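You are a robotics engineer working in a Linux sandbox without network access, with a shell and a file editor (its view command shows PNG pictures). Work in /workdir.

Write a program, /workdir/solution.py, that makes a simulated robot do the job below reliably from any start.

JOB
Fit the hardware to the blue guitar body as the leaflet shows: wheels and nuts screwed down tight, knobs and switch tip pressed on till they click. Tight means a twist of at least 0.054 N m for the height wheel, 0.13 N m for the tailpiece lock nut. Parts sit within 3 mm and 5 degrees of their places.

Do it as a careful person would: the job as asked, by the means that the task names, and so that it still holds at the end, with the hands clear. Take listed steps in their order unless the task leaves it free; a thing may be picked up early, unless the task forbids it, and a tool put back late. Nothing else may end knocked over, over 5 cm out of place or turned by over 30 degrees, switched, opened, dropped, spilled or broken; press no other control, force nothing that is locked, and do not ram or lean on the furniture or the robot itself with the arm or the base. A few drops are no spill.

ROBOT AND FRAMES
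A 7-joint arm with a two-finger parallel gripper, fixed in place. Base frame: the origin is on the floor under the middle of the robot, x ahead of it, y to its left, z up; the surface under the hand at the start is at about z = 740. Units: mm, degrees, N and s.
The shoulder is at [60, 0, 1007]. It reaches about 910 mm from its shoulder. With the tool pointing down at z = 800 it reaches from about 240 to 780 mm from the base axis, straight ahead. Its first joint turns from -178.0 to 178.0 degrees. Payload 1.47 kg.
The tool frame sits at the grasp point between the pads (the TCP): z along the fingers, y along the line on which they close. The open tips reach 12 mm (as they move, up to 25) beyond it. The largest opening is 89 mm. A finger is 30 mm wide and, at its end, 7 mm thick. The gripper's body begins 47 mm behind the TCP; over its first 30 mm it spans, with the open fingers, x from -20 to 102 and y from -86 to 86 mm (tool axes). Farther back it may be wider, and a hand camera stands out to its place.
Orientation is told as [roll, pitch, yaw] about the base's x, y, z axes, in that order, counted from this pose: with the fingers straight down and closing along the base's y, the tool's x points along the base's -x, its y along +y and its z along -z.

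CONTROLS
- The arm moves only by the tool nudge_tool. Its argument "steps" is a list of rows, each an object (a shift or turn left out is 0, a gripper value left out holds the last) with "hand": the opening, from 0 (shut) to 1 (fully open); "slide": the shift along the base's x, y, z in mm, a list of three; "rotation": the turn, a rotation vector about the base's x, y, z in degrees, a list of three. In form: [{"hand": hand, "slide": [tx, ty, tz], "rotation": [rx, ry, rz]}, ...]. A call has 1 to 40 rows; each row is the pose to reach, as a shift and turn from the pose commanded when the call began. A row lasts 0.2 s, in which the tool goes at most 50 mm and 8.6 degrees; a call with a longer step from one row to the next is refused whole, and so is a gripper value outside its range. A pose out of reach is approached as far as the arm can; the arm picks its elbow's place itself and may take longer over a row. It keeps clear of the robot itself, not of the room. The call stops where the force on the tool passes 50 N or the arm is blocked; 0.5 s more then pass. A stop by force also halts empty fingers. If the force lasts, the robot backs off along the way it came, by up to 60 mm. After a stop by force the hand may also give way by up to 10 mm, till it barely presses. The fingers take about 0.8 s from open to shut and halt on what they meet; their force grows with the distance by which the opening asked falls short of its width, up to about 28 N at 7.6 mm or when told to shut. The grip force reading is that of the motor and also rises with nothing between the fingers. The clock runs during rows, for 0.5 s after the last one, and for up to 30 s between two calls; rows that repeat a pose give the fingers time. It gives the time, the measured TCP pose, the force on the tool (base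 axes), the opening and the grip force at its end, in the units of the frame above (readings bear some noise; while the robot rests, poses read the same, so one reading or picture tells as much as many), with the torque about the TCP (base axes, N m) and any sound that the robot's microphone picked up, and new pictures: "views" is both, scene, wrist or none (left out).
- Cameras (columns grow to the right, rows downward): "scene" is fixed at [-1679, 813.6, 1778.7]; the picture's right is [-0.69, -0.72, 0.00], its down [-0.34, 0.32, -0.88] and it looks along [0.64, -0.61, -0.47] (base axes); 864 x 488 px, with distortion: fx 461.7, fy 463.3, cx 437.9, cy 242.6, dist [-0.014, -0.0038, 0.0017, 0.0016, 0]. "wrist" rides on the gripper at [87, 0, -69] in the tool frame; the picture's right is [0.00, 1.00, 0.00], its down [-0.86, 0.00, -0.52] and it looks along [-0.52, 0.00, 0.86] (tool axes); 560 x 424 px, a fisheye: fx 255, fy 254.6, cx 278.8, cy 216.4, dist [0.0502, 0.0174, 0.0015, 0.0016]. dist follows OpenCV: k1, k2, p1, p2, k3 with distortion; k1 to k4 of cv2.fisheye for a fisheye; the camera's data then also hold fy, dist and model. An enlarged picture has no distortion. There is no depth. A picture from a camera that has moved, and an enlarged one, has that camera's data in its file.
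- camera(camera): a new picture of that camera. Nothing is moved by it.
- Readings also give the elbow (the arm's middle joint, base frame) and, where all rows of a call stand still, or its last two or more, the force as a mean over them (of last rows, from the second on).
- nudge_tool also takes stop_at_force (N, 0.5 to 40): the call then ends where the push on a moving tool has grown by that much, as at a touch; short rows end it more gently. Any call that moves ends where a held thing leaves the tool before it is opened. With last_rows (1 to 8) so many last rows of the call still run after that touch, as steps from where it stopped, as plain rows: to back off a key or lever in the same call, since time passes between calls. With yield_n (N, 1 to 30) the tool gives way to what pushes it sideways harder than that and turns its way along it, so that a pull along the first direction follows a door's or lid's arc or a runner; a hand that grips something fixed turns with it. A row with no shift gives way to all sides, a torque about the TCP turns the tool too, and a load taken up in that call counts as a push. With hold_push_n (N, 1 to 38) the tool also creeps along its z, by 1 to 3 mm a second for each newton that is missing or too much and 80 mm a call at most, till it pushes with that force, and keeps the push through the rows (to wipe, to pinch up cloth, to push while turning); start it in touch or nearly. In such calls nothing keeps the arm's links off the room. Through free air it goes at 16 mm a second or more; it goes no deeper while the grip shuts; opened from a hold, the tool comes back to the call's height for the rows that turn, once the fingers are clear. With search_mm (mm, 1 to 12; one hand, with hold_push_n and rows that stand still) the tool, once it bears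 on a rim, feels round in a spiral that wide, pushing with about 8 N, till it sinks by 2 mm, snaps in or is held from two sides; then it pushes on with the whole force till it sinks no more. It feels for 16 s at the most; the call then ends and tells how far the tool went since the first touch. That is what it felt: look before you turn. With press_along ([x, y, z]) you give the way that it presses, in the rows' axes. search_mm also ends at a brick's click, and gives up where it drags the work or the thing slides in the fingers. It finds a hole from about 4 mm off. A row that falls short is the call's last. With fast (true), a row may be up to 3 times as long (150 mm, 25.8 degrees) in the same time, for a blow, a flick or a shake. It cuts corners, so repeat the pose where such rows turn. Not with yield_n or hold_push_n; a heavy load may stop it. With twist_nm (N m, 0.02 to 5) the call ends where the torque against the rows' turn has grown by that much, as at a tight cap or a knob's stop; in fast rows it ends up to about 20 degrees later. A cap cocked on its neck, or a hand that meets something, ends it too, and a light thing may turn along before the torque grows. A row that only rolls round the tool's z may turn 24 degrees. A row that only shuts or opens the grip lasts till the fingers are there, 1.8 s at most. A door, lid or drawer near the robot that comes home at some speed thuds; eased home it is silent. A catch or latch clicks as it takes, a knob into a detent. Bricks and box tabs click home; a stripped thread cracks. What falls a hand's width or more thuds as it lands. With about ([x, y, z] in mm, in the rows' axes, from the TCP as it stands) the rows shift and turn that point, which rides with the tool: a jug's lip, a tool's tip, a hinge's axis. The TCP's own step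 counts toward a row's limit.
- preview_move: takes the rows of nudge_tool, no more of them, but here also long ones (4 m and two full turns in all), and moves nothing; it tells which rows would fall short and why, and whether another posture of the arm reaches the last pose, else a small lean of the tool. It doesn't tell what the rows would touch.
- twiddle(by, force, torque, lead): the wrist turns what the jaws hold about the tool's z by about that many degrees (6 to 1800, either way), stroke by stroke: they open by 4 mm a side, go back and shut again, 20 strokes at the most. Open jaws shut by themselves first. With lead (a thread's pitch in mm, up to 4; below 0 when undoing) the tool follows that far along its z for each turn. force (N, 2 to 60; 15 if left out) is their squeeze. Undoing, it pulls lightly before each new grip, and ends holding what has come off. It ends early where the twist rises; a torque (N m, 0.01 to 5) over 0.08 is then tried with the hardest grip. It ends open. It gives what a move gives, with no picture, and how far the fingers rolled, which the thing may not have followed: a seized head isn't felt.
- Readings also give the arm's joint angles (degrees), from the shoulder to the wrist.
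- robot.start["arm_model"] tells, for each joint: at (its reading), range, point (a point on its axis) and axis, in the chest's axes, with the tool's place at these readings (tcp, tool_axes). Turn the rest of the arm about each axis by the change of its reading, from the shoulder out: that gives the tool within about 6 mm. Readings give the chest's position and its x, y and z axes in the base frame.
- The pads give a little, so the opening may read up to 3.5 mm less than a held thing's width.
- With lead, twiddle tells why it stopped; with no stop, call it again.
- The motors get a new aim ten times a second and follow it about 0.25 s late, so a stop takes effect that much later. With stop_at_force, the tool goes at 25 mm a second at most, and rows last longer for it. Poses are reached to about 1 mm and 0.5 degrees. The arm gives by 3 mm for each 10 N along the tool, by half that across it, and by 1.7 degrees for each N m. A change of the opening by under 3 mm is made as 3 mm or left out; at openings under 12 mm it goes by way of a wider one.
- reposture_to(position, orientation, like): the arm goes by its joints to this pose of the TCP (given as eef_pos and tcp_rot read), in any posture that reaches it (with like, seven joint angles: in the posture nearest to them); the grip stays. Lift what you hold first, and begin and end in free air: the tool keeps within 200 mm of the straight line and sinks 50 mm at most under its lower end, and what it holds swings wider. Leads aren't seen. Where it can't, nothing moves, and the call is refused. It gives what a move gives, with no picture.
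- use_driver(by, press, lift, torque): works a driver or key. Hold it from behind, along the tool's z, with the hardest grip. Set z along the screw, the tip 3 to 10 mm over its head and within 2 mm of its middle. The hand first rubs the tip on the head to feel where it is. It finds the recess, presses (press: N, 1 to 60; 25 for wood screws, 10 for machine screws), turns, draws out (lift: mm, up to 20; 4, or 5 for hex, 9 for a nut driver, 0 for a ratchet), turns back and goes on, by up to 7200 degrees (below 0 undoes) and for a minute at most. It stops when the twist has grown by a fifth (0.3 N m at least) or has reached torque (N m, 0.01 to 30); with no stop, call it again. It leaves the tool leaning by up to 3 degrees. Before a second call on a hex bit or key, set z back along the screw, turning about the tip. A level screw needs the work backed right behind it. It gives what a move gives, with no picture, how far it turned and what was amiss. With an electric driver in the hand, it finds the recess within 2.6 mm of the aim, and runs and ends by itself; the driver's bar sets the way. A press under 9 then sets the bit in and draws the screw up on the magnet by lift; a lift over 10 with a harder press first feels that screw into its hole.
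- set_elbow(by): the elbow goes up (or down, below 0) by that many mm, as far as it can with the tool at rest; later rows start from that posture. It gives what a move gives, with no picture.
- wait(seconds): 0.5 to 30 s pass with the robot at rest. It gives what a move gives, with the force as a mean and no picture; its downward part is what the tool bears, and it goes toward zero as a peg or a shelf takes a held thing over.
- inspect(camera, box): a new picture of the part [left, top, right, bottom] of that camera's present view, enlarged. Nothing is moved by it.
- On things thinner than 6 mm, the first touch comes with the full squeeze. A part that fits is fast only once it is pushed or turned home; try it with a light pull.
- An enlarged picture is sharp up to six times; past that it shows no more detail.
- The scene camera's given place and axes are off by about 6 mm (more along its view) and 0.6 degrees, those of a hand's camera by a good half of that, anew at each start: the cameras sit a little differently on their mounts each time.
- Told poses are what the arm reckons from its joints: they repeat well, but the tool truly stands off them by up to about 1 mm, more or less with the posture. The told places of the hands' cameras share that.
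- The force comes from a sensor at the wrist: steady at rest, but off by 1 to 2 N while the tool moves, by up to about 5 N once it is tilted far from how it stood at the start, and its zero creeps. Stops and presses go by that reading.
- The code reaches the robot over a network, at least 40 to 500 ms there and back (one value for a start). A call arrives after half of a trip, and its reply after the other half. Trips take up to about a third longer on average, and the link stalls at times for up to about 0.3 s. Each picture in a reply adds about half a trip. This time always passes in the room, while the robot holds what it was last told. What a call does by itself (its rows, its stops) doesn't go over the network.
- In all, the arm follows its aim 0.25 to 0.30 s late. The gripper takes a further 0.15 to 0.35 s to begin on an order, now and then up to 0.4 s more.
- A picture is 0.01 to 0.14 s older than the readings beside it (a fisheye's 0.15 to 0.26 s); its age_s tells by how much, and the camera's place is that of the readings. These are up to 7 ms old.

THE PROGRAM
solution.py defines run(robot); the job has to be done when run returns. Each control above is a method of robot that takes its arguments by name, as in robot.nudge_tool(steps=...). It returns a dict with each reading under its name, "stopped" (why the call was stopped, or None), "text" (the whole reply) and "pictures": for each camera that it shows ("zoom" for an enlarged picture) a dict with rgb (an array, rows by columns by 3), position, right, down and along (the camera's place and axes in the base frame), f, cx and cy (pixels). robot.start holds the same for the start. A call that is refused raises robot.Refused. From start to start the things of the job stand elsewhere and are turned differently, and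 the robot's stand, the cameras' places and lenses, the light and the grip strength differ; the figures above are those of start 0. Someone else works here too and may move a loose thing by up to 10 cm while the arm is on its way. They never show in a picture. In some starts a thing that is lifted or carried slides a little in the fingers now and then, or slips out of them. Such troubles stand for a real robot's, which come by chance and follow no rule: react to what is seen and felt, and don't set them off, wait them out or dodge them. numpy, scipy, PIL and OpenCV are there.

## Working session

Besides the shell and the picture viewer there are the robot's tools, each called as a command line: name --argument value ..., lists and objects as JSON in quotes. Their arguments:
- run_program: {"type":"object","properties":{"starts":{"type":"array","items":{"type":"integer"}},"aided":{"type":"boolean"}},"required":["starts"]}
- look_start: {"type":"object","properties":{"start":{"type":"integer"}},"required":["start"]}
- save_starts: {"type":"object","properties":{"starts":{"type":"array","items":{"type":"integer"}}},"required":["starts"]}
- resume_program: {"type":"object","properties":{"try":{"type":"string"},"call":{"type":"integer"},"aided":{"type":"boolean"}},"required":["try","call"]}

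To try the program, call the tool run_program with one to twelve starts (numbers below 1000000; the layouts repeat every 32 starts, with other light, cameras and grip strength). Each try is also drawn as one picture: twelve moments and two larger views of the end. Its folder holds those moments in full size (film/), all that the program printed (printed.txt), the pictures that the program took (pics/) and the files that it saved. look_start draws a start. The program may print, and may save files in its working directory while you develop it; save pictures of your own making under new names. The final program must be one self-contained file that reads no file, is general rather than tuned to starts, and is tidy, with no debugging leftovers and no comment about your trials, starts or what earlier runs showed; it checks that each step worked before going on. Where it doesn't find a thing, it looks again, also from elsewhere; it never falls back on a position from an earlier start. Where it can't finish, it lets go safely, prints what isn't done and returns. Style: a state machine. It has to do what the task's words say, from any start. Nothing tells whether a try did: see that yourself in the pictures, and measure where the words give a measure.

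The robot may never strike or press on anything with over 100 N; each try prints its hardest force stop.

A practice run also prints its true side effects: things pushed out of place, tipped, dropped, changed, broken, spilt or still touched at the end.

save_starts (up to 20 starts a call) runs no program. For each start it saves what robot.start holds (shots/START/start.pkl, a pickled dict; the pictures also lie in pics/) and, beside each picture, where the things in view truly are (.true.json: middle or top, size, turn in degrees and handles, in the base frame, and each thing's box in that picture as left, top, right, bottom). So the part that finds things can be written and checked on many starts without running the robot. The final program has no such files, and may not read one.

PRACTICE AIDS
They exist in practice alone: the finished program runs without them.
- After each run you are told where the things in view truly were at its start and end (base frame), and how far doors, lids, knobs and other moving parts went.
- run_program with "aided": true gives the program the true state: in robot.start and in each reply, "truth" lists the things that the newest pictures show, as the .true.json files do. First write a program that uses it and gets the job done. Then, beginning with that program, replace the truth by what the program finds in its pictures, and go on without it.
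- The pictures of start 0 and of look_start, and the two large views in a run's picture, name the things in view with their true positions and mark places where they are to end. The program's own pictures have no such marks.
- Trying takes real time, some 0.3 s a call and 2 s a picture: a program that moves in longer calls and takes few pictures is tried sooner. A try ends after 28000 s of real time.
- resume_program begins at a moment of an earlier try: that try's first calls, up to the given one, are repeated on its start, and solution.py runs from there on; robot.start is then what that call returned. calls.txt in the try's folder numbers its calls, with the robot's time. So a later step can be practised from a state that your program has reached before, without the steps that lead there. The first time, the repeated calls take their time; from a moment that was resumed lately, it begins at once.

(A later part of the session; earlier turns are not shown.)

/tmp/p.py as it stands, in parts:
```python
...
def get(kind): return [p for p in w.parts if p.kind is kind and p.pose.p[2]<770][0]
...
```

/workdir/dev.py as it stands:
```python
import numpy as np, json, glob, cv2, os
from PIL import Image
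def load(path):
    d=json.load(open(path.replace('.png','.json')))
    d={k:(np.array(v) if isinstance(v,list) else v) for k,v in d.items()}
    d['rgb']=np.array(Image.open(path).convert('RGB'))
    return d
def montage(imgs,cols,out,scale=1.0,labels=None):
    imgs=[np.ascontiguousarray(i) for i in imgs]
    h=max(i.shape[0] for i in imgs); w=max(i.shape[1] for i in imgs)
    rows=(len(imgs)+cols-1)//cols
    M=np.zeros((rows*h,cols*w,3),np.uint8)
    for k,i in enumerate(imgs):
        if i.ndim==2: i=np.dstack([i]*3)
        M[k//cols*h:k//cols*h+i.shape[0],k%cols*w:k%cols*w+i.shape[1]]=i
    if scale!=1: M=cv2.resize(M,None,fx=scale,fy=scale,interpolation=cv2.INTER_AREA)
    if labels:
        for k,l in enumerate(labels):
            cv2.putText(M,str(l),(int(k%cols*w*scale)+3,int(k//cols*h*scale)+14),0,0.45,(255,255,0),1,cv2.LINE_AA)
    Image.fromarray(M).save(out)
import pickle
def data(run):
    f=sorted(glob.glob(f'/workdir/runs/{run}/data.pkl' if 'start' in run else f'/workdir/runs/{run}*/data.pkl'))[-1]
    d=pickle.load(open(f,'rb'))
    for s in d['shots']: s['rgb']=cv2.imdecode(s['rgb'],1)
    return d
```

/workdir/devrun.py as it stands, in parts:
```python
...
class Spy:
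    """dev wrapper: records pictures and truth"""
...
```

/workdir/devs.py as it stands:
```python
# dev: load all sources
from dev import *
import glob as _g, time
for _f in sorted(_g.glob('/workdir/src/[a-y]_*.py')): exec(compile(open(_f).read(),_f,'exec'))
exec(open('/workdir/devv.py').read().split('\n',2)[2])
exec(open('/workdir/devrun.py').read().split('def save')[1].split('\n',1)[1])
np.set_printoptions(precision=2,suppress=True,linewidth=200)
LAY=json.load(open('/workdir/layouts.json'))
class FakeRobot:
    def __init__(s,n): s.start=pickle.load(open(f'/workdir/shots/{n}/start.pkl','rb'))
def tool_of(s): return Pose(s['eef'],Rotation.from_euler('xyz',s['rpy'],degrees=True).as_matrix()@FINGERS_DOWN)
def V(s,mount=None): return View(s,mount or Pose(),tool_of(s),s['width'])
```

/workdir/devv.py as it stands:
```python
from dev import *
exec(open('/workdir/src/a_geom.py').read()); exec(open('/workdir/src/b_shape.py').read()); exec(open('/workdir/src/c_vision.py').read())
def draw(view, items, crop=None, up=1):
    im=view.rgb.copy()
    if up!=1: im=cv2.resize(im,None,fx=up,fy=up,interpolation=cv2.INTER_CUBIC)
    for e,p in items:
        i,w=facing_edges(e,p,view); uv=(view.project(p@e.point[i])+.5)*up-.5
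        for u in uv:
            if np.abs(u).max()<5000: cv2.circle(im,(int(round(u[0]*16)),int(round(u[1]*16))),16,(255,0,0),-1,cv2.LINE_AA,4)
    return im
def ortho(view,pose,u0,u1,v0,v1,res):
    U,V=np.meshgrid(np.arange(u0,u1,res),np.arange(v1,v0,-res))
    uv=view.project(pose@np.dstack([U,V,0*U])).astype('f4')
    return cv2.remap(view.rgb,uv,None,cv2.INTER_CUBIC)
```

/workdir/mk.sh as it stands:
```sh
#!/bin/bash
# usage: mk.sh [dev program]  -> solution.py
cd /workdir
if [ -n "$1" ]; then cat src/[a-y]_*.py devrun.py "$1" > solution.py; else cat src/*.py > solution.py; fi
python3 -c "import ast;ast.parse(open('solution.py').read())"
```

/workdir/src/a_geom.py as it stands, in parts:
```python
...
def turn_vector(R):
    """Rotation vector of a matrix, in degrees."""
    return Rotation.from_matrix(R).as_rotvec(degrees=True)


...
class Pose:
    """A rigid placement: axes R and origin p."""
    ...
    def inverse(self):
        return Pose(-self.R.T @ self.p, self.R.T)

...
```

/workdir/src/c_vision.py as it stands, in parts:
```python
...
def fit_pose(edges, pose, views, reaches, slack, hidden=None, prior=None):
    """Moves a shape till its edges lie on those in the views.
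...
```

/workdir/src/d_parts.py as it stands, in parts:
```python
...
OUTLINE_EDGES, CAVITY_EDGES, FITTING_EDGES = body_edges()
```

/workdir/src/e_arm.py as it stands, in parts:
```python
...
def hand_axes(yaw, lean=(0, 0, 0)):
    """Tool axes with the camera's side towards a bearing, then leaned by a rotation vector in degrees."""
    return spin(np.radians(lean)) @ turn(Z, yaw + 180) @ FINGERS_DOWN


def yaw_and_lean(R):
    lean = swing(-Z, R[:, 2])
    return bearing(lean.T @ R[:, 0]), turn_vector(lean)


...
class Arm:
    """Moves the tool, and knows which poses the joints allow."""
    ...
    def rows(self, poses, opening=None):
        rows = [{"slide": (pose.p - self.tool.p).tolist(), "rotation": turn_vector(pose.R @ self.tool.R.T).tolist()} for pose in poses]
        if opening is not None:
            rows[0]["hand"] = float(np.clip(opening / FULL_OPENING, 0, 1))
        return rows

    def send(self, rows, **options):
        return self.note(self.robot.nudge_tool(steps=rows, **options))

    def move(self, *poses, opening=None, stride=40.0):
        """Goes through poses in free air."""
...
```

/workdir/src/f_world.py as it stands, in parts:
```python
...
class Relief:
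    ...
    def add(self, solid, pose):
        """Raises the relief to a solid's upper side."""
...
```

```bash
cd /workdir && cut -c1-260 runs/014_start12/printed.txt | head -24; python3 -c "
from dev import *
d=data('014'); S=[s for s in d['shots'] if s['tag'].startswith(('hover','after','tw'))]
idx=[i for i,s in enumerate(d['shots'])]
S=[s for k,s in enumerate(d['shots']) if s['tag']=='tw' or (s['tag'].startswith(('hover','after')) and d['shots'][k-1]['tag']!=s['tag'])]
montage([s['rgb'] for s in S],5,'/tmp/a.png',0.7,[s['tag'] for s in S])"
```

```text
cal [436.01 -64.07 797.51] [  0.04  -0.03 -89.85] [ 0.57 -0.33 -3.49] [-0.34 -0.06  0.  ] 0.7533088498192371
fingers [0.5  0.68 0.01]
locate spacer [ 0.53 -0.4   0.63] (np.float64(0.7848364669775647), np.float64(299.0))
at grasp | p [275.66 -67.94  -9.63] F [0.2 0.4 0. ] T [-0.04  0.04  0.  ] w 22.4 0.1 | None | joints allow a turn about the tool's z of: [260.0, -130.0]
gripped | p [275.56 -67.94  -9.53] F [ 0.   0.4 -0.2] T [-0.05  0.    0.  ] w 12.7 28.5 | None | mean force: [0.01, 0.46, -0.05] / joints allow a turn about the tool's z of: [260.0, -130.0]
in hand [-0.31  0.6  26.07] [-0.47  0.74 26.07] [-0.01 -0.   -0.  ] (np.float64(0.7625870184474909), np.float64(88.0))
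body seen [-0.32 -0.21  0.  ]
off [-0.63  0.32 28.49]
spacer down | p [98.24 40.86 26.46] F [0.  0.4 0.7] T [-0.05  0.05  0.01] w 12.7 28.1 | stopped in row 32: the force on the tool changed by as much as was asked; the commanded pose now lies on the row's line, as far along as the tool got | joints allow a turn 
[98.98 40.37  0.39]
released | p [98.24 40.86 26.36] F [0.  0.4 0.2] T [-0.05  0.01  0.  ] w 20.7 0.2 | None | mean force: [0.07, 0.35, 0.24] / joints allow a turn about the tool's z of: [200.0, -160.0]
after [98.86 40.36  0.19]
locate spacer [ 0.59 -0.14  0.67] (np.float64(0.7803883321993522), np.float64(304.0))
at grasp | p [330.36 -68.28  -9.82] F [ 0.   0.3 -0.1] T [-0.04  0.01 -0.01] w 23.9 0.1 | None | joints allow a turn about the tool's z of: [270.0, -160.0]
gripped | p [330.36 -68.18  -9.72] F [ 0.   0.3 -0.1] T [-0.03  0.01 -0.01] w 12.7 27.9 | None | mean force: [0.02, 0.31, -0.14] / joints allow a turn about the tool's z of: [270.0, -160.0]
in hand [-0.25  0.63 25.82] [-0.56  0.84 25.83] [-0.01  0.    0.  ] (np.float64(0.7783718374529068), np.float64(87.0))
body seen [-0.28 -0.24  0.  ]
off [ 0.39 -0.16 28.1 ]
spacer down | p [ 98.23 -40.04  25.83] F [0.2 0.4 0.5] T [-0.05  0.04 -0.01] w 12.7 27.7 | stopped in row 31: the force on the tool changed by as much as was asked; the commanded pose now lies on the row's line, as far along as the tool got | joints allow a tu
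[ 99.06 -40.45   0.  ]
released | p [ 98.23 -40.04  25.83] F [0.1 0.3 0. ] T [-0.03  0.01 -0.01] w 20.7 0.1 | None | mean force: [0.18, 0.39, 0.08] / joints allow a turn about the tool's z of: [200.0, -150.0]
after [ 98.85 -40.46  -0.03]
locate height wheel [ 0.38 -0.25  0.54] (np.float64(0.4701137319037698), np.float64(410.0))
at grasp | p [ 274.8  -125.54  -10.98] F [ 0.1  0.4 -0.1] T [-0.04  0.02  0.  ] w 27.9 0.1 | None | joints allow a turn about the tool's z of: [270.0, -130.0]
```

View /tmp/a.png

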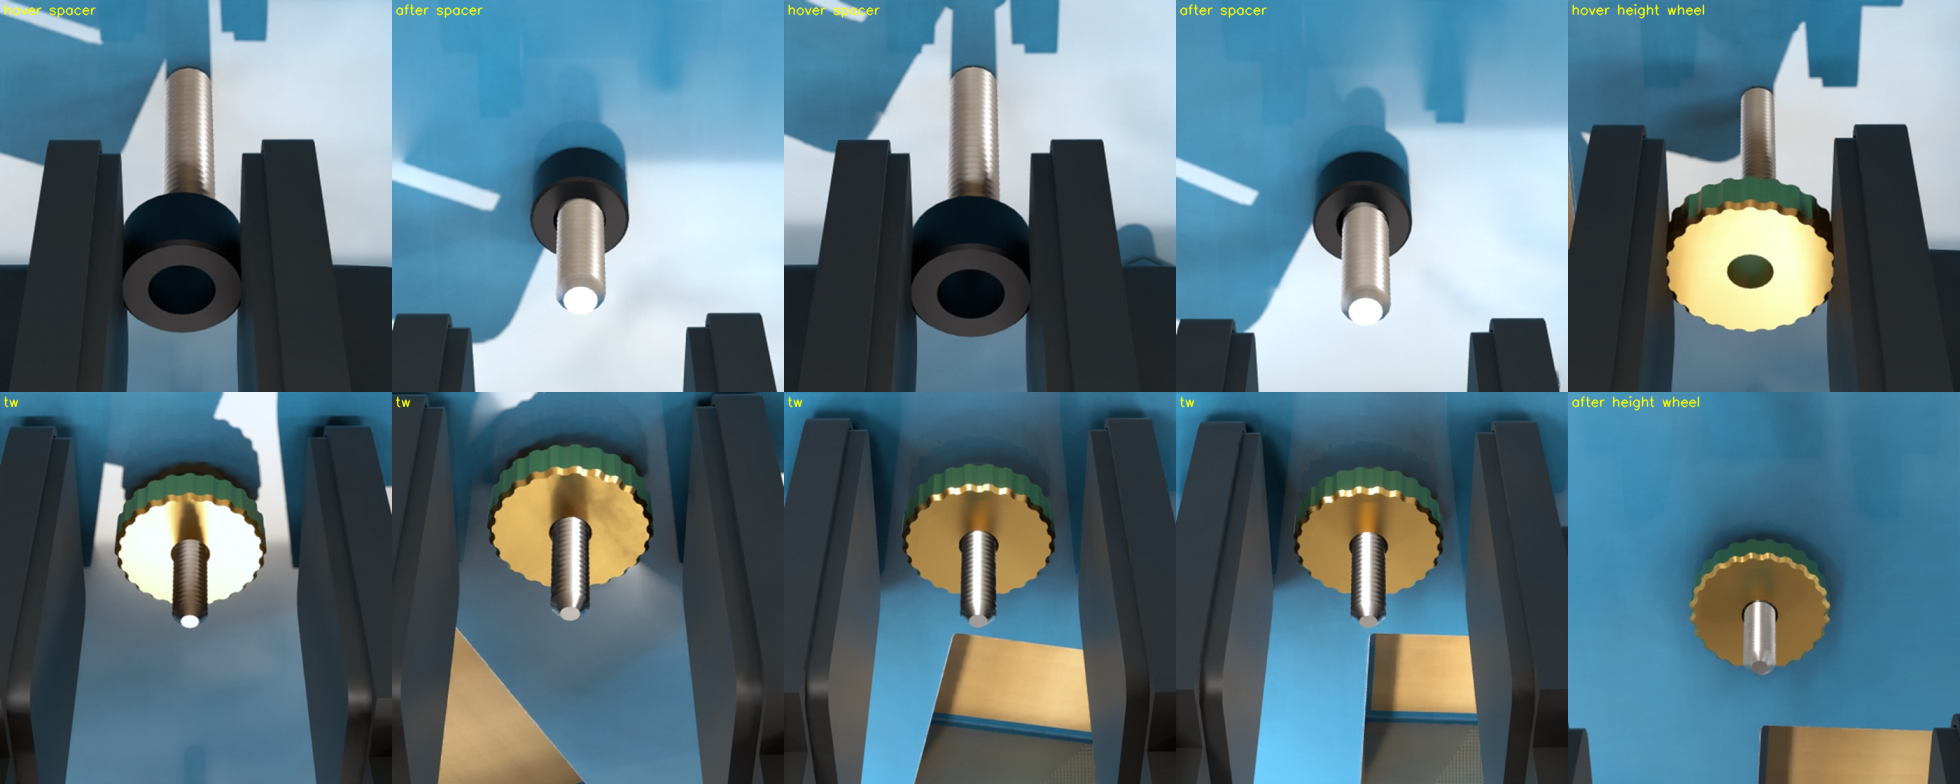

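```bash
cd /workdir && cat > /tmp/t.py <<'EOF'
from devs import *
for run in ('014','011'):
    d=data(run); S=d['shots']
    for s in S[:44:2]:
        v=V(s); m=v.tool.inverse()@v.told
        print(s['tag'],s['call'],m.p,turn_vector(m.R),s.get('age_s'))
EOF
./py /tmp/t.py
```

```text
 0 [ 87.4   -0.65 -68.5 ] [-24.49 -24.52  87.57] 0.197
start 5 [ 86.27   0.72 -69.11] [-24.31 -24.33  87.63] 0.213
start 14 [ 85.93   0.59 -68.85] [-24.3  -24.33  87.59] 0.204
start 16 [ 86.03   0.57 -68.85] [-24.3  -24.33  87.59] 0.223
start 20 [ 86.31  -0.67 -68.9 ] [-24.55 -24.4   87.66] 0.213
start 23 [ 86.25   0.01 -68.95] [-24.38 -24.32  87.56] 0.203
start 25 [ 86.25   0.01 -68.95] [-24.39 -24.33  87.55] 0.205
start 28 [ 86.75   0.41 -68.45] [-24.28 -24.4   87.52] 0.22
start 31 [ 87.24  -0.13 -68.81] [-24.4  -24.56  87.54] 0.223
start 33 [ 87.46  -0.08 -67.71] [-24.42 -24.53  87.55] 0.193
start 37 [ 87.43  -0.21 -68.7 ] [-24.44 -24.54  87.57] 0.222
hover spacer 53 [ 86.2   0.5 -68.7] [-24.37 -24.33  87.64] 0.223
after spacer 63 [ 86.36   0.71 -68.7 ] [-24.27 -24.39  87.6 ] 0.215
after spacer 69 [ 86.31   0.42 -68.9 ] [-24.35 -24.37  87.62] 0.201
after spacer 91 [ 86.54   0.72 -68.7 ] [-24.33 -24.37  87.57] 0.195
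after spacer 97 [ 86.51   0.34 -68.9 ] [-24.34 -24.28  87.55] 0.224
hover height wheel 111 [ 86.56   0.47 -68.9 ] [-24.26 -24.3   87.56] 0.214
tw 120 [ 86.65   0.7  -68.85] [-24.28 -24.32  87.57] 0.22
tw 124 [ 87.37   0.52 -68.8 ] [-24.28 -24.49  87.55] 0.198Traceback (most recent call last):
  File "/tmp/t.py", line 6, in <module>
    print(s['tag'],s['call'],m.p,turn_vector(m.R),s.get('age_s'))
                   ~^^^^^^^^
KeyError: 'call'
```

```bash
cd /workdir && cat > /tmp/t.py <<'EOF'
from devs import *
for run in ('014','013_start9','013_start15'):
    d=data(run); S=d['shots']; seen=set(); VS=[]
    for s in S:
        if tuple(s['eef']) not in seen: seen.add(tuple(s['eef'])); VS.append((s,V(s)))
    A=np.vstack([np.hstack([v.tool.R,np.eye(3)[:,:2]]) for s,v in VS]); b=np.concatenate([v.told.p-v.tool.p for s,v in VS])
    x=np.linalg.lstsq(A,b,rcond=None)[0]; r=(b-A@x).reshape(-1,3); print(run,x,r.std(0))
    if run!='013_start15':
      for (s,v),e in list(zip(VS,r))[:40]: print(s['tag'],s['call'],v.tool.p,round(yaw_and_lean(v.tool.R)[0]),e+[*x[3:],0])
EOF
./py /tmp/t.py
```

```text
014 [ 86.7   -0.02 -68.8   -0.46  -0.51] [0.18 0.18 0.16]
 0 [ 412.  -302.4 1086.5] -180 [-0.7  -0.63 -0.3 ]
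start 3 [ 400.3  -37.5 1068.4] -25 [-0.59 -0.38  0.17]
start 5 [ 492.4 -115.  1055. ] -38 [-0.85 -0.3  -0.05]
start 8 [382.  -29.5 832.7] -6 [-0.59 -0.93  0.01]
start 14 [427.8 -90.  867.4] -10 [-0.86 -0.47  0.06]
start 19 [427.5 -88.8 908. ] 120 [-0.47 -0.66  0.01]
start 23 [427.9 -89.9 867.5] 40 [-0.32 -0.31  0.15]
start 27 [427.7 -89.6 907.7] -60 [-0.34 -0.37 -0.34]
start 31 [427.9 -89.3 867.7] -139 [-0.34 -0.44  0.01]
start 35 [ 409.3 -380.1  885.8] 179 [-0.36 -0.13  0.2 ]
start 37 [ 485.6 -296.6  886.9] -135 [-0.38 -0.66 -0.1 ]
start 39 [ 427.  -228.5  886.6] -143 [-0.41 -0.93 -0.49]
hover spacer 53 [ 478.4 -161.8  853.1] 0 [-0.5  -0.52 -0.1 ]
after spacer 61 [ 477.3 -162.3  868.8] 0 [-0.7  -0.42  0.  ]
after spacer 63 [ 349.  -358.1  886.3] -25 [-0.62 -0.51 -0.09]
after spacer 66 [ 251.1 -357.1  886.3] 9 [-0.38 -0.6  -0.1 ]
after spacer 69 [ 251.4 -450.7  886.7] 2 [-0.37 -0.45  0.11]
hover spacer 83 [ 395.  -162.6  851.4] 0 [-0.42 -0.55 -0.04]
after spacer 91 [ 395.5 -162.3  868.5] 0 [-0.16 -0.74 -0.1 ]
after spacer 94 [ 290.2 -308.3  885.1] -22 [-0.44 -0.43  0.05]
after spacer 97 [ 194.  -299.9  885.6] 7 [-0.14 -0.38  0.11]
after spacer 99 [ 193.7 -391.8  885.2] 0 [-0.42 -0.57  0.16]
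hover height wheel 111 [ 472.8 -117.9  844.9] 0 [-0.14 -0.49  0.11]
tw 118 [ 473.  -118.7  823.8] 0 [-0.57 -0.38 -0.1 ]
tw 120 [ 472.7 -118.2  822.5] -27 [-0.37 -0.61  0.05]
tw 122 [ 473.1 -117.8  822.5] -79 [-0.52 -0.35  0.05]
tw 124 [ 473.3 -117.9  822.5] -87 [-0.5 -0.7  0. ]
after height wheel 127 [ 473.1 -118.2  867.5] -87 [-0.5 -0.4  0.3]
013_start9 [ 86.59  -0.05 -68.51  -0.97  -0.24] [0.18 0.18 0.15]
 0 [ 341.8  283.3 1110.4] 180 [-0.51 -0.35  0.09]
body 3 [ 452.8   54.7 1068.9] 26 [-1.3  -0.36  0.07]
body 5 [ 524.9  -33.4 1055.2] 19 [-1.41 -0.04 -0.1 ]
cal 8 [427.4 120.4 832.5] 18 [-0.83 -0.39 -0.01]
cal 13 [472.6  58.9 866.3] 11 [-0.99  0.01  0.04]
cal 17 [472.4  60.2 907.7] 141 [-0.74 -0.13  0.04]
cal 21 [472.2  60.  866.8] 62 [-0.79  0.11  0.09]
cal 25 [472.3  60.2 907.3] -39 [-0.97 -0.49 -0.06]
cal 29 [472.3  59.9 867.4] -118 [-1.01 -0.04  0.04]
survey 34 [ 279.6 -111.2  957.7] 13 [-1.05  0.02 -0.04]
survey 37 [ 304.4 -280.5  957.1] -12 [-0.94 -0.2   0.01]
survey 39 [ 515.5 -297.5  957.9] 1 [-1.15 -0.28 -0.02]
survey 41 [ 563.5 -120.4  957.4] 21 [-0.88 -0.21 -0.03]
survey 43 [571.5 402.4 941.3] 55 [-1.14 -0.62 -0.34]
survey 46 [371.  370.2 941.9] 68 [-1.19 -0.53  0.05]
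part5 49 [375.5 405.9 874.8] 74 [-0.99 -0.1   0.14]
part5 52 [340.9 334.5 874.3] 120 [-1.14 -0.06  0.14]
part5 55 [341.6 316.  874.4] 30 [-0.83 -0.32  0.04]
part4 58 [534.4 583.3 843. ] 31 [-1.16 -0.2   0.15]
part4 61 [437.5 530.  862.4] 72 [-1.   -0.18  0.09]
part4 63 [485.4 450.8 842.6] 46 [-1.28 -0.59 -0.  ]
part1 65 [480.3 479.3 879.9] 49 [-0.87 -0.28  0.09]
part1 67 [428.9 421.9 880.8] 100 [-0.71 -0.33 -0.21]
part1 69 [419.9 420.3 880.3] -2 [-0.87 -0.05 -0.01]
part0 71 [638.  499.3 865.6] 8 [-1.08 -0.53  0.09]
part0 73 [537.9 503.4 881.8] 46 [-0.94 -0.11 -0.01]
part0 75 [537.6 504.7 882.5] -51 [-1.04 -0.36  0.19]
part2 77 [630.4 387.8 882.5] -70 [-0.99 -0.32 -0.06]
part2 79 [553.3 446.  883. ] -8 [-1.03 -0.62 -0.11]
part2 81 [552.3 438.4 881.5] -99 [-0.97 -0.21  0.04]
part16 84 [703.7 -28.4 862. ] -115 [-1.23 -0.2  -0.11]
part16 86 [687.7  56.1 861.3] -45 [-0.81 -0.35 -0.11]
part16 88 [546.  -31.8 861.1] 31 [-0.94 -0.2   0.04]
part13 90 [ 630.5 -158.1  875.9] 25 [-1.16 -0.21  0.35]
part13 92 [ 519.2 -186.7  877.3] 46 [-1.13 -0.21 -0.06]
part13 94 [ 560.8 -247.5  876.6] 8 [-0.86 -0.11 -0.11]
part12 96 [ 683.2 -226.4  863.2] 19 [-1.03  0.1  -0.56]
part12 98 [ 564.9 -185.3  863.3] 24 [-0.74 -0.24  0.04]
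part12 100 [ 577.  -263.5  863.2] -10 [-0.87 -0.23 -0.26]
part6 102 [ 405.6 -190.9  881.6] -8 [-0.94 -0.11 -0.11]
013_start15 [ 86.6   -0.03 -68.55  -0.83  -0.22] [0.17 0.17 0.17]
```

```bash
cd /workdir && cat > /tmp/t.py <<'EOF'
from devs import *
for run in ('014','013_start9','013_start15'):
    d=data(run); S=[s for s in d['shots'] if s['tag'] in('cal','start') and s['width']>80][-15:]
    m=Pose(*d['mount']); b=Pose(*d['body']); VS=[V(s,m) for s in S]
    A=np.vstack([np.hstack([v.tool.R,np.eye(3)[:,:2]]) for v in VS]); y=np.concatenate([v.told.p-v.tool.p for v in VS])
    x=np.linalg.lstsq(A,y,rcond=None)[0]; r=(y-A@x).reshape(-1,3)
    print(run,x)
    for k in range(5):
        p=fit_pose(CAVITY_EDGES+FITTING_EDGES,b,VS[3*k:3*k+3],[1,1,.5,.5],[3,3,3,1,1,1],by_hand)
        print('  seen-b',p.p-b.p,turn_vector(p.R@b.R.T),' C-E',r[3*k], 'C steady',np.abs(VS[3*k].told.p-VS[3*k+2].told.p).max())
EOF
./py /tmp/t.py
```

```text
014 [ 86.72  -0.08 -68.6   -0.39  -0.46]
  seen-b [ 0.13 -0.01  0.13] [-0.11 -0.13 -0.04]  C-E [-0.02 -0.19  0.2 ] C steady 0.10000000000002274
  seen-b [0.02 0.06 0.1 ] [-0.02 -0.04  0.04]  C-E [0.09 0.09 0.35] C steady 0.0
  seen-b [ 0.04  0.02 -0.25] [-0.04 -0.06  0.02]  C-E [-0.03  0.09 -0.15] C steady 0.0
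  seen-b [-0.12 -0.03  0.12] [-0.01 -0.16 -0.02]  C-E [0.03 0.09 0.2 ] C steady 1.1000000000000227
  seen-b [0. 0. 0.] [0. 0. 0.]  C-E [0.05 0.4  0.4 ] C steady 97.10000000000002
013_start9 [ 86.65  -0.01 -68.59  -0.89  -0.1 ]
  seen-b [-0.06  0.04  0.05] [-0.01 -0.06 -0.01]  C-E [-0.16  0.14 -0.04] C steady 0.10000000000002274
  seen-b [ 0.12  0.   -0.06] [-0.1  -0.02 -0.03]  C-E [ 0.17 -0.09 -0.04] C steady 0.0
  seen-b [-0.02  0.06 -0.06] [-0.02  0.05  0.02]  C-E [0.03 0.18 0.02] C steady 0.10000000000002274
  seen-b [-0.04 -0.17 -0.02] [ 0.08 -0.04 -0.03]  C-E [-0.09 -0.32 -0.14] C steady 0.10000000000002274
  seen-b [-0.02 -0.04  0.1 ] [-0.05 -0.07 -0.02]  C-E [-0.05  0.09 -0.04] C steady 0.20000000000004547
013_start15 [ 86.6    0.04 -68.59  -0.81  -0.12]
  seen-b [-0.04 -0.12 -0.08] [-0.05  0.02  0.  ]  C-E [-0.03 -0.05  0.21] C steady 0.10000000000002274
  seen-b [ 0.2  -0.05 -0.24] [ 0.04 -0.16 -0.05]  C-E [0.13 0.12 0.06] C steady 0.10000000000002274
  seen-b [ 0.01 -0.11 -0.3 ] [-0.1  -0.01  0.03]  C-E [-0.12 -0.04  0.06] C steady 0.10000000000002274
  seen-b [-0.14  0.04 -0.34] [ 0.08  0.17 -0.03]  C-E [ 0.07  0.06 -0.24] C steady 0.10000000000002274
  seen-b [ 0.19 -0.03 -0.17] [ 0.18  0.01 -0.04]  C-E [-0.03 -0.15 -0.14] C steady 0.0
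```

```bash
cd /workdir
cat > p_m0.py <<'EOF'
def run(robot):
    robot=Spy(robot); arm=Arm(robot)
    t=Pose([470,-120,860],hand_axes(0)); arm.move(Pose([470,-120,1080],hand_axes(0)),t)
    def C():
        p=robot.inspect(camera='wrist',box=[200,200,280,280])['pictures']['zoom']
        c=Pose(p['position'],np.array([p['right'],p['down'],p['along']]).T); return c
    c0=C(); e0=arm.tool; M=c0.inverse()@arm.tool; cmd=np.zeros(3); out=[]
    steps=[(0,0,0)]+[(.3,0,0)]*4+[(-.3,0,0)]*4+[(0,.3,0)]*3+[(0,-.3,0)]*3+[(5,0,0),(-5,0,0),(0,5,0),(0,-5,0),(0,0,10),(0,0,-10),(0,0,10),(0,0,-10),(0,0,0),(30,30,0),(-30,-30,0),(0,0,0),(0,0,-.5),(0,0,-.5),(0,0,.5),(0,0,.5)]
    for s in steps:
        arm.send([{'slide':list(s)}]*2); cmd+=s; c=C()@M
        print(s,'C-cmd',c.p-e0.p-cmd,'E-cmd',arm.tool.p-e0.p-cmd,turn_vector(c.R@e0.R.T),turn_vector(arm.tool.R@e0.R.T))
EOF
./mk.sh p_m0.py
```

```text
(no output)
```

run_program --starts '[12]' --aided true

```text
start 12: the program ran to its end; ended at 54 s after 65 calls; force stops 0; side effects: none; picture: runs/015_start12/film.png
truly, at the start (base frame, mm): gold humbucker middle [527.0, 368.0, 766.0], turned -156.0 degrees; pickup ring middle [436.0, 340.0, 764.0], turned -90.0 degrees; black humbucker middle [551.0, 260.0, 766.0], turned -90.0 degrees; pickup ring middle [436.0, 260.0, 764.0], turned -90.0 degrees; saddle bridge middle [319.0, 354.0, 760.0], turned 31.0 degrees; tailpiece middle [321.0, 270.0, 758.0], turned -90.0 degrees; tailpiece spacer middle [368.0, -340.0, 765.0], turned -90.0 degrees; tailpiece spacer middle [368.0, -395.0, 765.0], turned -90.0 degrees; switch ring middle [336.0, -465.0, 762.0], turned -90.0 degrees; height wheel middle [311.0, -340.0, 764.0], turned -90.0 degrees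; tailpiece lock nut middle [326.0, -305.0, 758.0], turned 107.0 degrees; height wheel middle [311.0, -395.0, 764.0], turned -90.0 degrees; tailpiece lock nut middle [437.0, -385.0, 758.0], turned -40.0 degrees; amber speed knob middle [274.0, -402.0, 760.0], turned -1.0 degrees; amber speed knob middle [407.0, -332.0, 760.0], turned -46.0 degrees; black speed knob middle [455.0, -315.0, 760.0], turned -117.0 degrees
truly, at the end (base frame, mm): gold humbucker middle [527.0, 368.0, 766.0], turned -156.0 degrees; pickup ring middle [436.0, 340.0, 764.0], turned -90.0 degrees; black humbucker middle [551.0, 260.0, 766.0], turned -90.0 degrees; pickup ring middle [436.0, 260.0, 764.0], turned -90.0 degrees; saddle bridge middle [319.0, 354.0, 760.0], turned 31.0 degrees; tailpiece middle [321.0, 270.0, 758.0], turned -90.0 degrees; tailpiece spacer middle [368.0, -340.0, 765.0], turned -90.0 degrees; tailpiece spacer middle [368.0, -395.0, 765.0], turned -90.0 degrees; switch ring middle [336.0, -465.0, 762.0], turned -90.0 degrees; height wheel middle [311.0, -340.0, 764.0], turned -90.0 degrees; tailpiece lock nut middle [326.0, -305.0, 758.0], turned 107.0 degrees; height wheel middle [311.0, -395.0, 764.0], turned -90.0 degrees; tailpiece lock nut middle [437.0, -385.0, 758.0], turned -40.0 degrees; amber speed knob middle [274.0, -402.0, 760.0], turned -1.0 degrees; amber speed knob middle [407.0, -332.0, 760.0], turned -46.0 degrees; black speed knob middle [455.0, -315.0, 760.0], turned -117.0 degrees
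-cmd [1.24 0.02 0.23] E-cmd [ 0.9 -0.1  0.3] [-0.01 -0.04 -0.02] [-0.1 -0.  -0.1]
(-0.3, 0, 0) C-cmd [0.43 0.13 0.46] E-cmd [0.4 0.1 0.1] [ 0.   -0.03 -0.02] [-0.1 -0.  -0.1]
(-0.3, 0, 0) C-cmd [0.73 0.03 0.46] E-cmd [0.7 0.  0.1] [ 0.   -0.03 -0.02] [-0.1 -0.  -0.1]
(-0.3, 0, 0) C-cmd [1.03 0.03 0.47] E-cmd [1.  0.  0.1] [ 0.   -0.02 -0.02] [-0.1 -0.  -0.1]
(0, 0.3, 0) C-cmd [ 1.03 -0.28  0.46] E-cmd [ 1.  -0.2  0.1] [-0.   -0.03 -0.01] [-0.1 -0.  -0.1]
(0, 0.3, 0) C-cmd [ 1.03 -0.57  0.47] E-cmd [ 1.  -0.6  0.1] [ 0.   -0.02 -0.02] [-0.1 -0.  -0.1]
(0, 0.3, 0) C-cmd [ 0.94 -0.19  0.36] E-cmd [ 0.9 -0.   0.1] [-0.01 -0.03 -0.01] [-0.1 -0.  -0.1]
(0, -0.3, 0) C-cmd [0.84 0.12 0.36] E-cmd [0.8 0.2 0. ] [-0.01 -0.03 -0.01] [-0.1 -0.  -0.1]
(0, -0.3, 0) C-cmd [ 0.74 -0.71  0.15] E-cmd [ 0.7 -0.7 -0.2] [-0.02 -0.03 -0.01] [-0.   0.  -0.1]
(0, -0.3, 0) C-cmd [ 0.65 -0.31  0.25] E-cmd [ 0.7 -0.3 -0.1] [-0.02 -0.04 -0.01] [-0.1 -0.  -0.1]
(5, 0, 0) C-cmd [ 0.4  -0.76 -0.02] E-cmd [ 0.2 -0.7 -0.2] [-0.01 -0.01 -0.03] [-0.   0.  -0.1]
(-5, 0, 0) C-cmd [0.14 0.04 0.35] E-cmd [ 0.1 -0.1  0.2] [-0.01 -0.03 -0.03] [-0.1 -0.  -0.1]
(0, 5, 0) C-cmd [ 0.72 -0.06 -0.03] E-cmd [0.6 0.  0. ] [ 0.01 -0.02 -0.03] [-0.1 -0.  -0.1]
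(0, -5, 0) C-cmd [ 0.41 -0.35  0.28] E-cmd [ 0.2 -0.4  0. ] [ 0.   -0.01 -0.03] [-0.   0.  -0.1]
(0, 0, 10) C-cmd [ 0.61 -0.06 -0.02] E-cmd [ 0.5 -0.1 -0.1] [-0.01 -0.01 -0.03] [-0.1 -0.  -0.1]
(0, 0, -10) C-cmd [ 0.29 -0.29 -0.29] E-cmd [ 0.2 -0.4 -0.1] [ 0.    0.01 -0.01] [-0.   0.  -0.1]
(0, 0, 10) C-cmd [ 0.64 -0.24  0.45] E-cmd [ 0.5 -0.2  0.5] [-0.   -0.03 -0.04] [-0.1 -0.  -0.1]
(0, 0, -10) C-cmd [ 0.29 -0.16 -0.2 ] E-cmd [-0.1  0.  -0.4] [ 0.01  0.   -0.02] [-0.   0.  -0.1]
(0, 0, 0) C-cmd [ 0.31 -0.16 -0.12] E-cmd [-0.1  0.  -0.4] [ 0.01 -0.01 -0.02] [-0.1 -0.  -0.1]
(30, 30, 0) C-cmd [ 0.21  0.04 -0.32] E-cmd [ 0.5  0.7 -0.9] [-0.02 -0.01  0.02] [-0.1  0.1 -0. ]
(-30, -30, 0) C-cmd [ 0.71 -0.37 -0.22] E-cmd [ 0.7 -0.4 -0.3] [ 0.   -0.01 -0.02] [-0.   0.  -0.1]
(0, 0, 0) C-cmd [ 0.81 -0.27 -0.22] E-cmd [ 0.7 -0.1 -0.3] [ 0.   -0.01 -0.02] [-0.1 -0.  -0.1]
(0, 0, -0.5) C-cmd [ 0.81 -0.17  0.28] E-cmd [ 0.7 -0.2  0.2] [ 0.   -0.01 -0.01] [-0.1 -0.  -0.1]
(0, 0, -0.5) C-cmd [ 0.91 -0.3  -0.42] E-cmd [ 0.7 -0.3 -0.4] [-0.   -0.01 -0.01] [-0.   0.  -0.1]
(0, 0, 0.5) C-cmd [ 0.64 -0.34  0.45] E-cmd [ 0.6 -0.3  0.1] [-0.01 -0.03  0.01] [-0.1 -0.  -0.1]
(0, 0, 0.5) C-cmd [ 0.63 -0.33 -0.14] E-cmd [ 0.6 -0.3 -0.5] [-0.01 -0.03  0.01] [-0.1 -0.  -0.1]
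```

```bash
cd /workdir && head -22 runs/015_start12/printed.txt
```

```text
(0, 0, 0) C-cmd [0.12 0.03 0.08] E-cmd [0.  0.  0.1] [ 0.   -0.02 -0.01] [-0.1 -0.  -0.1]
(0.3, 0, 0) C-cmd [ 0.82 -0.08  0.07] E-cmd [ 0.8 -0.2  0.1] [-0.01 -0.02 -0.02] [-0.1 -0.  -0.1]
(0.3, 0, 0) C-cmd [ 0.53 -0.08  0.16] E-cmd [ 0.4 -0.2  0.1] [-0.01 -0.03 -0.02] [-0.1 -0.  -0.1]
(0.3, 0, 0) C-cmd [ 0.23 -0.08  0.17] E-cmd [ 0.1 -0.2  0.1] [-0.01 -0.02 -0.02] [-0.1 -0.  -0.1]
(0.3, 0, 0) C-cmd [0.94 0.02 0.13] E-cmd [ 0.6 -0.1  0.2] [-0.01 -0.04 -0.02] [-0.1 -0.  -0.1]
(-0.3, 0, 0) C-cmd [1.24 0.02 0.23] E-cmd [ 0.9 -0.1  0.3] [-0.01 -0.04 -0.02] [-0.1 -0.  -0.1]
(-0.3, 0, 0) C-cmd [0.43 0.13 0.46] E-cmd [0.4 0.1 0.1] [ 0.   -0.03 -0.02] [-0.1 -0.  -0.1]
(-0.3, 0, 0) C-cmd [0.73 0.03 0.46] E-cmd [0.7 0.  0.1] [ 0.   -0.03 -0.02] [-0.1 -0.  -0.1]
(-0.3, 0, 0) C-cmd [1.03 0.03 0.47] E-cmd [1.  0.  0.1] [ 0.   -0.02 -0.02] [-0.1 -0.  -0.1]
(0, 0.3, 0) C-cmd [ 1.03 -0.28  0.46] E-cmd [ 1.  -0.2  0.1] [-0.   -0.03 -0.01] [-0.1 -0.  -0.1]
(0, 0.3, 0) C-cmd [ 1.03 -0.57  0.47] E-cmd [ 1.  -0.6  0.1] [ 0.   -0.02 -0.02] [-0.1 -0.  -0.1]
(0, 0.3, 0) C-cmd [ 0.94 -0.19  0.36] E-cmd [ 0.9 -0.   0.1] [-0.01 -0.03 -0.01] [-0.1 -0.  -0.1]
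(0, -0.3, 0) C-cmd [0.84 0.12 0.36] E-cmd [0.8 0.2 0. ] [-0.01 -0.03 -0.01] [-0.1 -0.  -0.1]
(0, -0.3, 0) C-cmd [ 0.74 -0.71  0.15] E-cmd [ 0.7 -0.7 -0.2] [-0.02 -0.03 -0.01] [-0.   0.  -0.1]
(0, -0.3, 0) C-cmd [ 0.65 -0.31  0.25] E-cmd [ 0.7 -0.3 -0.1] [-0.02 -0.04 -0.01] [-0.1 -0.  -0.1]
(5, 0, 0) C-cmd [ 0.4  -0.76 -0.02] E-cmd [ 0.2 -0.7 -0.2] [-0.01 -0.01 -0.03] [-0.   0.  -0.1]
(-5, 0, 0) C-cmd [0.14 0.04 0.35] E-cmd [ 0.1 -0.1  0.2] [-0.01 -0.03 -0.03] [-0.1 -0.  -0.1]
(0, 5, 0) C-cmd [ 0.72 -0.06 -0.03] E-cmd [0.6 0.  0. ] [ 0.01 -0.02 -0.03] [-0.1 -0.  -0.1]
(0, -5, 0) C-cmd [ 0.41 -0.35  0.28] E-cmd [ 0.2 -0.4  0. ] [ 0.   -0.01 -0.03] [-0.   0.  -0.1]
(0, 0, 10) C-cmd [ 0.61 -0.06 -0.02] E-cmd [ 0.5 -0.1 -0.1] [-0.01 -0.01 -0.03] [-0.1 -0.  -0.1]
(0, 0, -10) C-cmd [ 0.29 -0.29 -0.29] E-cmd [ 0.2 -0.4 -0.1] [ 0.    0.01 -0.01] [-0.   0.  -0.1]
(0, 0, 10) C-cmd [ 0.64 -0.24  0.45] E-cmd [ 0.5 -0.2  0.5] [-0.   -0.03 -0.04] [-0.1 -0.  -0.1]
```

```bash
cd /workdir && cat > p_m0.py <<'EOF'
def run(robot):
    robot=Spy(robot); arm=Arm(robot)
    arm.move(Pose([470,-120,1080],hand_axes(0)),Pose([470,-120,900],hand_axes(0)))
    def C():
        p=robot.inspect(camera='wrist',box=[200,200,280,280])['pictures']['zoom']
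        return Pose(p['position'],np.array([p['right'],p['down'],p['along']]).T)
    c0=C(); e0=arm.tool; M=c0.inverse()@arm.tool; cmd=np.zeros(3); rng=np.random.default_rng(1)
    for mode in ('updown','diag3','slow','feel','updown2'):
        E=[]
        for i in range(7):
            d=np.r_[rng.uniform(-.6,.6,2),0]
            if mode=='updown': rows=[d+Z*4,d+Z*4,d,d]; kw={}
            if mode=='updown2': rows=[d+Z*6,d+Z*6,d+Z*3,d]; kw={}
            if mode=='diag3': rows=[d-Z*3,d-Z*3]; kw={}
            if mode=='slow': rows=[d-Z*k for k in (1,2,3)]; kw={}
            if mode=='feel': rows=[d-Z*k*.6 for k in (1,2,3,4,5)]; kw={'stop_at_force':5}
            arm.send([{'slide':list(r)} for r in rows],**kw); cmd+=rows[-1]; c=C()@M; E.append(c.p-e0.p-cmd)
        E=np.array(E); print(mode,'mean',E.mean(0),'sd',E.std(0),E[:,0],E[:,1])
    tot=0; out=[]
    for a in (.2,.2,.2,.2,-.3,-.3,1,-1,2.3):
        arm.send([{'rotation':[0,0,a]}]*2); tot+=a; c=C()@M; out.append(turn_vector(c.R@e0.R.T)[2]-tot)
    print('yaw err',np.array(out)); tot=0; out=[]
    for a in (.2,.2,.2,.2,-.3,-.3,1,-1,2.3):
        arm.send([{'rotation':[a,0,0]}]*2); tot+=a; c=C()@M; out.append(turn_vector(c.R@e0.R.T)[0]-tot)
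    print('roll err',np.array(out))
EOF
./mk.sh p_m0.py
```

```text
(no output)
```

run_program --starts '[12]'

```text
start 12: the program ran to its end; ended at 99 s after 109 calls; force stops 0; side effects: solid body is still touched; picture: runs/016_start12/film.png
truly, at the start (base frame, mm): gold humbucker middle [527.0, 368.0, 766.0], turned -156.0 degrees; pickup ring middle [436.0, 340.0, 764.0], turned -90.0 degrees; black humbucker middle [551.0, 260.0, 766.0], turned -90.0 degrees; pickup ring middle [436.0, 260.0, 764.0], turned -90.0 degrees; saddle bridge middle [319.0, 354.0, 760.0], turned 31.0 degrees; tailpiece middle [321.0, 270.0, 758.0], turned -90.0 degrees; tailpiece spacer middle [368.0, -340.0, 765.0], turned -90.0 degrees; tailpiece spacer middle [368.0, -395.0, 765.0], turned -90.0 degrees; switch ring middle [336.0, -465.0, 762.0], turned -90.0 degrees; height wheel middle [311.0, -340.0, 764.0], turned -90.0 degrees; tailpiece lock nut middle [326.0, -305.0, 758.0], turned 107.0 degrees; height wheel middle [311.0, -395.0, 764.0], turned -90.0 degrees; tailpiece lock nut middle [437.0, -385.0, 758.0], turned -40.0 degrees; amber speed knob middle [274.0, -402.0, 760.0], turned -1.0 degrees; amber speed knob middle [407.0, -332.0, 760.0], turned -46.0 degrees; black speed knob middle [455.0, -315.0, 760.0], turned -117.0 degrees
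truly, at the end (base frame, mm): gold humbucker middle [527.0, 368.0, 766.0], turned -156.0 degrees; pickup ring middle [436.0, 340.0, 764.0], turned -90.0 degrees; black humbucker middle [551.0, 260.0, 766.0], turned -90.0 degrees; pickup ring middle [436.0, 260.0, 764.0], turned -90.0 degrees; saddle bridge middle [319.0, 354.0, 760.0], turned 31.0 degrees; tailpiece middle [321.0, 270.0, 758.0], turned -90.0 degrees; tailpiece spacer middle [368.0, -340.0, 765.0], turned -90.0 degrees; tailpiece spacer middle [368.0, -395.0, 765.0], turned -90.0 degrees; switch ring middle [336.0, -465.0, 762.0], turned -90.0 degrees; height wheel middle [311.0, -340.0, 764.0], turned -90.0 degrees; height wheel middle [311.0, -395.0, 764.0], turned -90.0 degrees; tailpiece lock nut middle [437.0, -385.0, 758.0], turned -40.0 degrees; amber speed knob middle [274.0, -402.0, 760.0], turned -1.0 degrees; amber speed knob middle [407.0, -332.0, 760.0], turned -46.0 degrees; black speed knob middle [455.0, -315.0, 760.0], turned -117.0 degrees; black speed knob middle [624.0, -173.0, 747.0], turned -66.0 degrees
updown mean [-0.02  0.08  0.34] sd [0.25 0.22 0.23] [ 0.3  -0.15 -0.42 -0.22 -0.07  0.11  0.3 ] [ 0.35 -0.04 -0.05 -0.05  0.42  0.14 -0.2 ]
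diag3 mean [-0.12  0.    0.3 ] sd [0.22 0.21 0.17] [ 0.06 -0.19 -0.15 -0.53 -0.23  0.03  0.18] [-0.05  0.17 -0.33 -0.21  0.32 -0.02  0.11]
slow mean [ 0.23 -0.3   0.11] sd [0.18 0.31 0.31] [ 0.38  0.55  0.17  0.26 -0.08  0.16  0.19] [-0.33  0.15 -0.09 -0.71 -0.54  0.01 -0.6 ]
feel mean [-0.09 -0.26  0.46] sd [0.39 0.27 0.22] [-0.01 -0.44 -0.43  0.28  0.06  0.54 -0.6 ] [-0.34 -0.15 -0.58  0.18 -0.46  0.05 -0.52]
updown2 mean [-0.18  0.04  0.3 ] sd [0.38 0.33 0.2 ] [-0.42  0.42 -0.31  0.   -0.72 -0.48  0.25] [ 0.31 -0.17 -0.64  0.31  0.09  0.05  0.35]
yaw err [-0.22  0.08 -0.12 -0.32 -0.02 -0.22 -0.21  0.02 -0.28]
roll err [ 0.27  0.08 -0.12  0.2   0.5   0.3   0.04  0.05  0.12]
```

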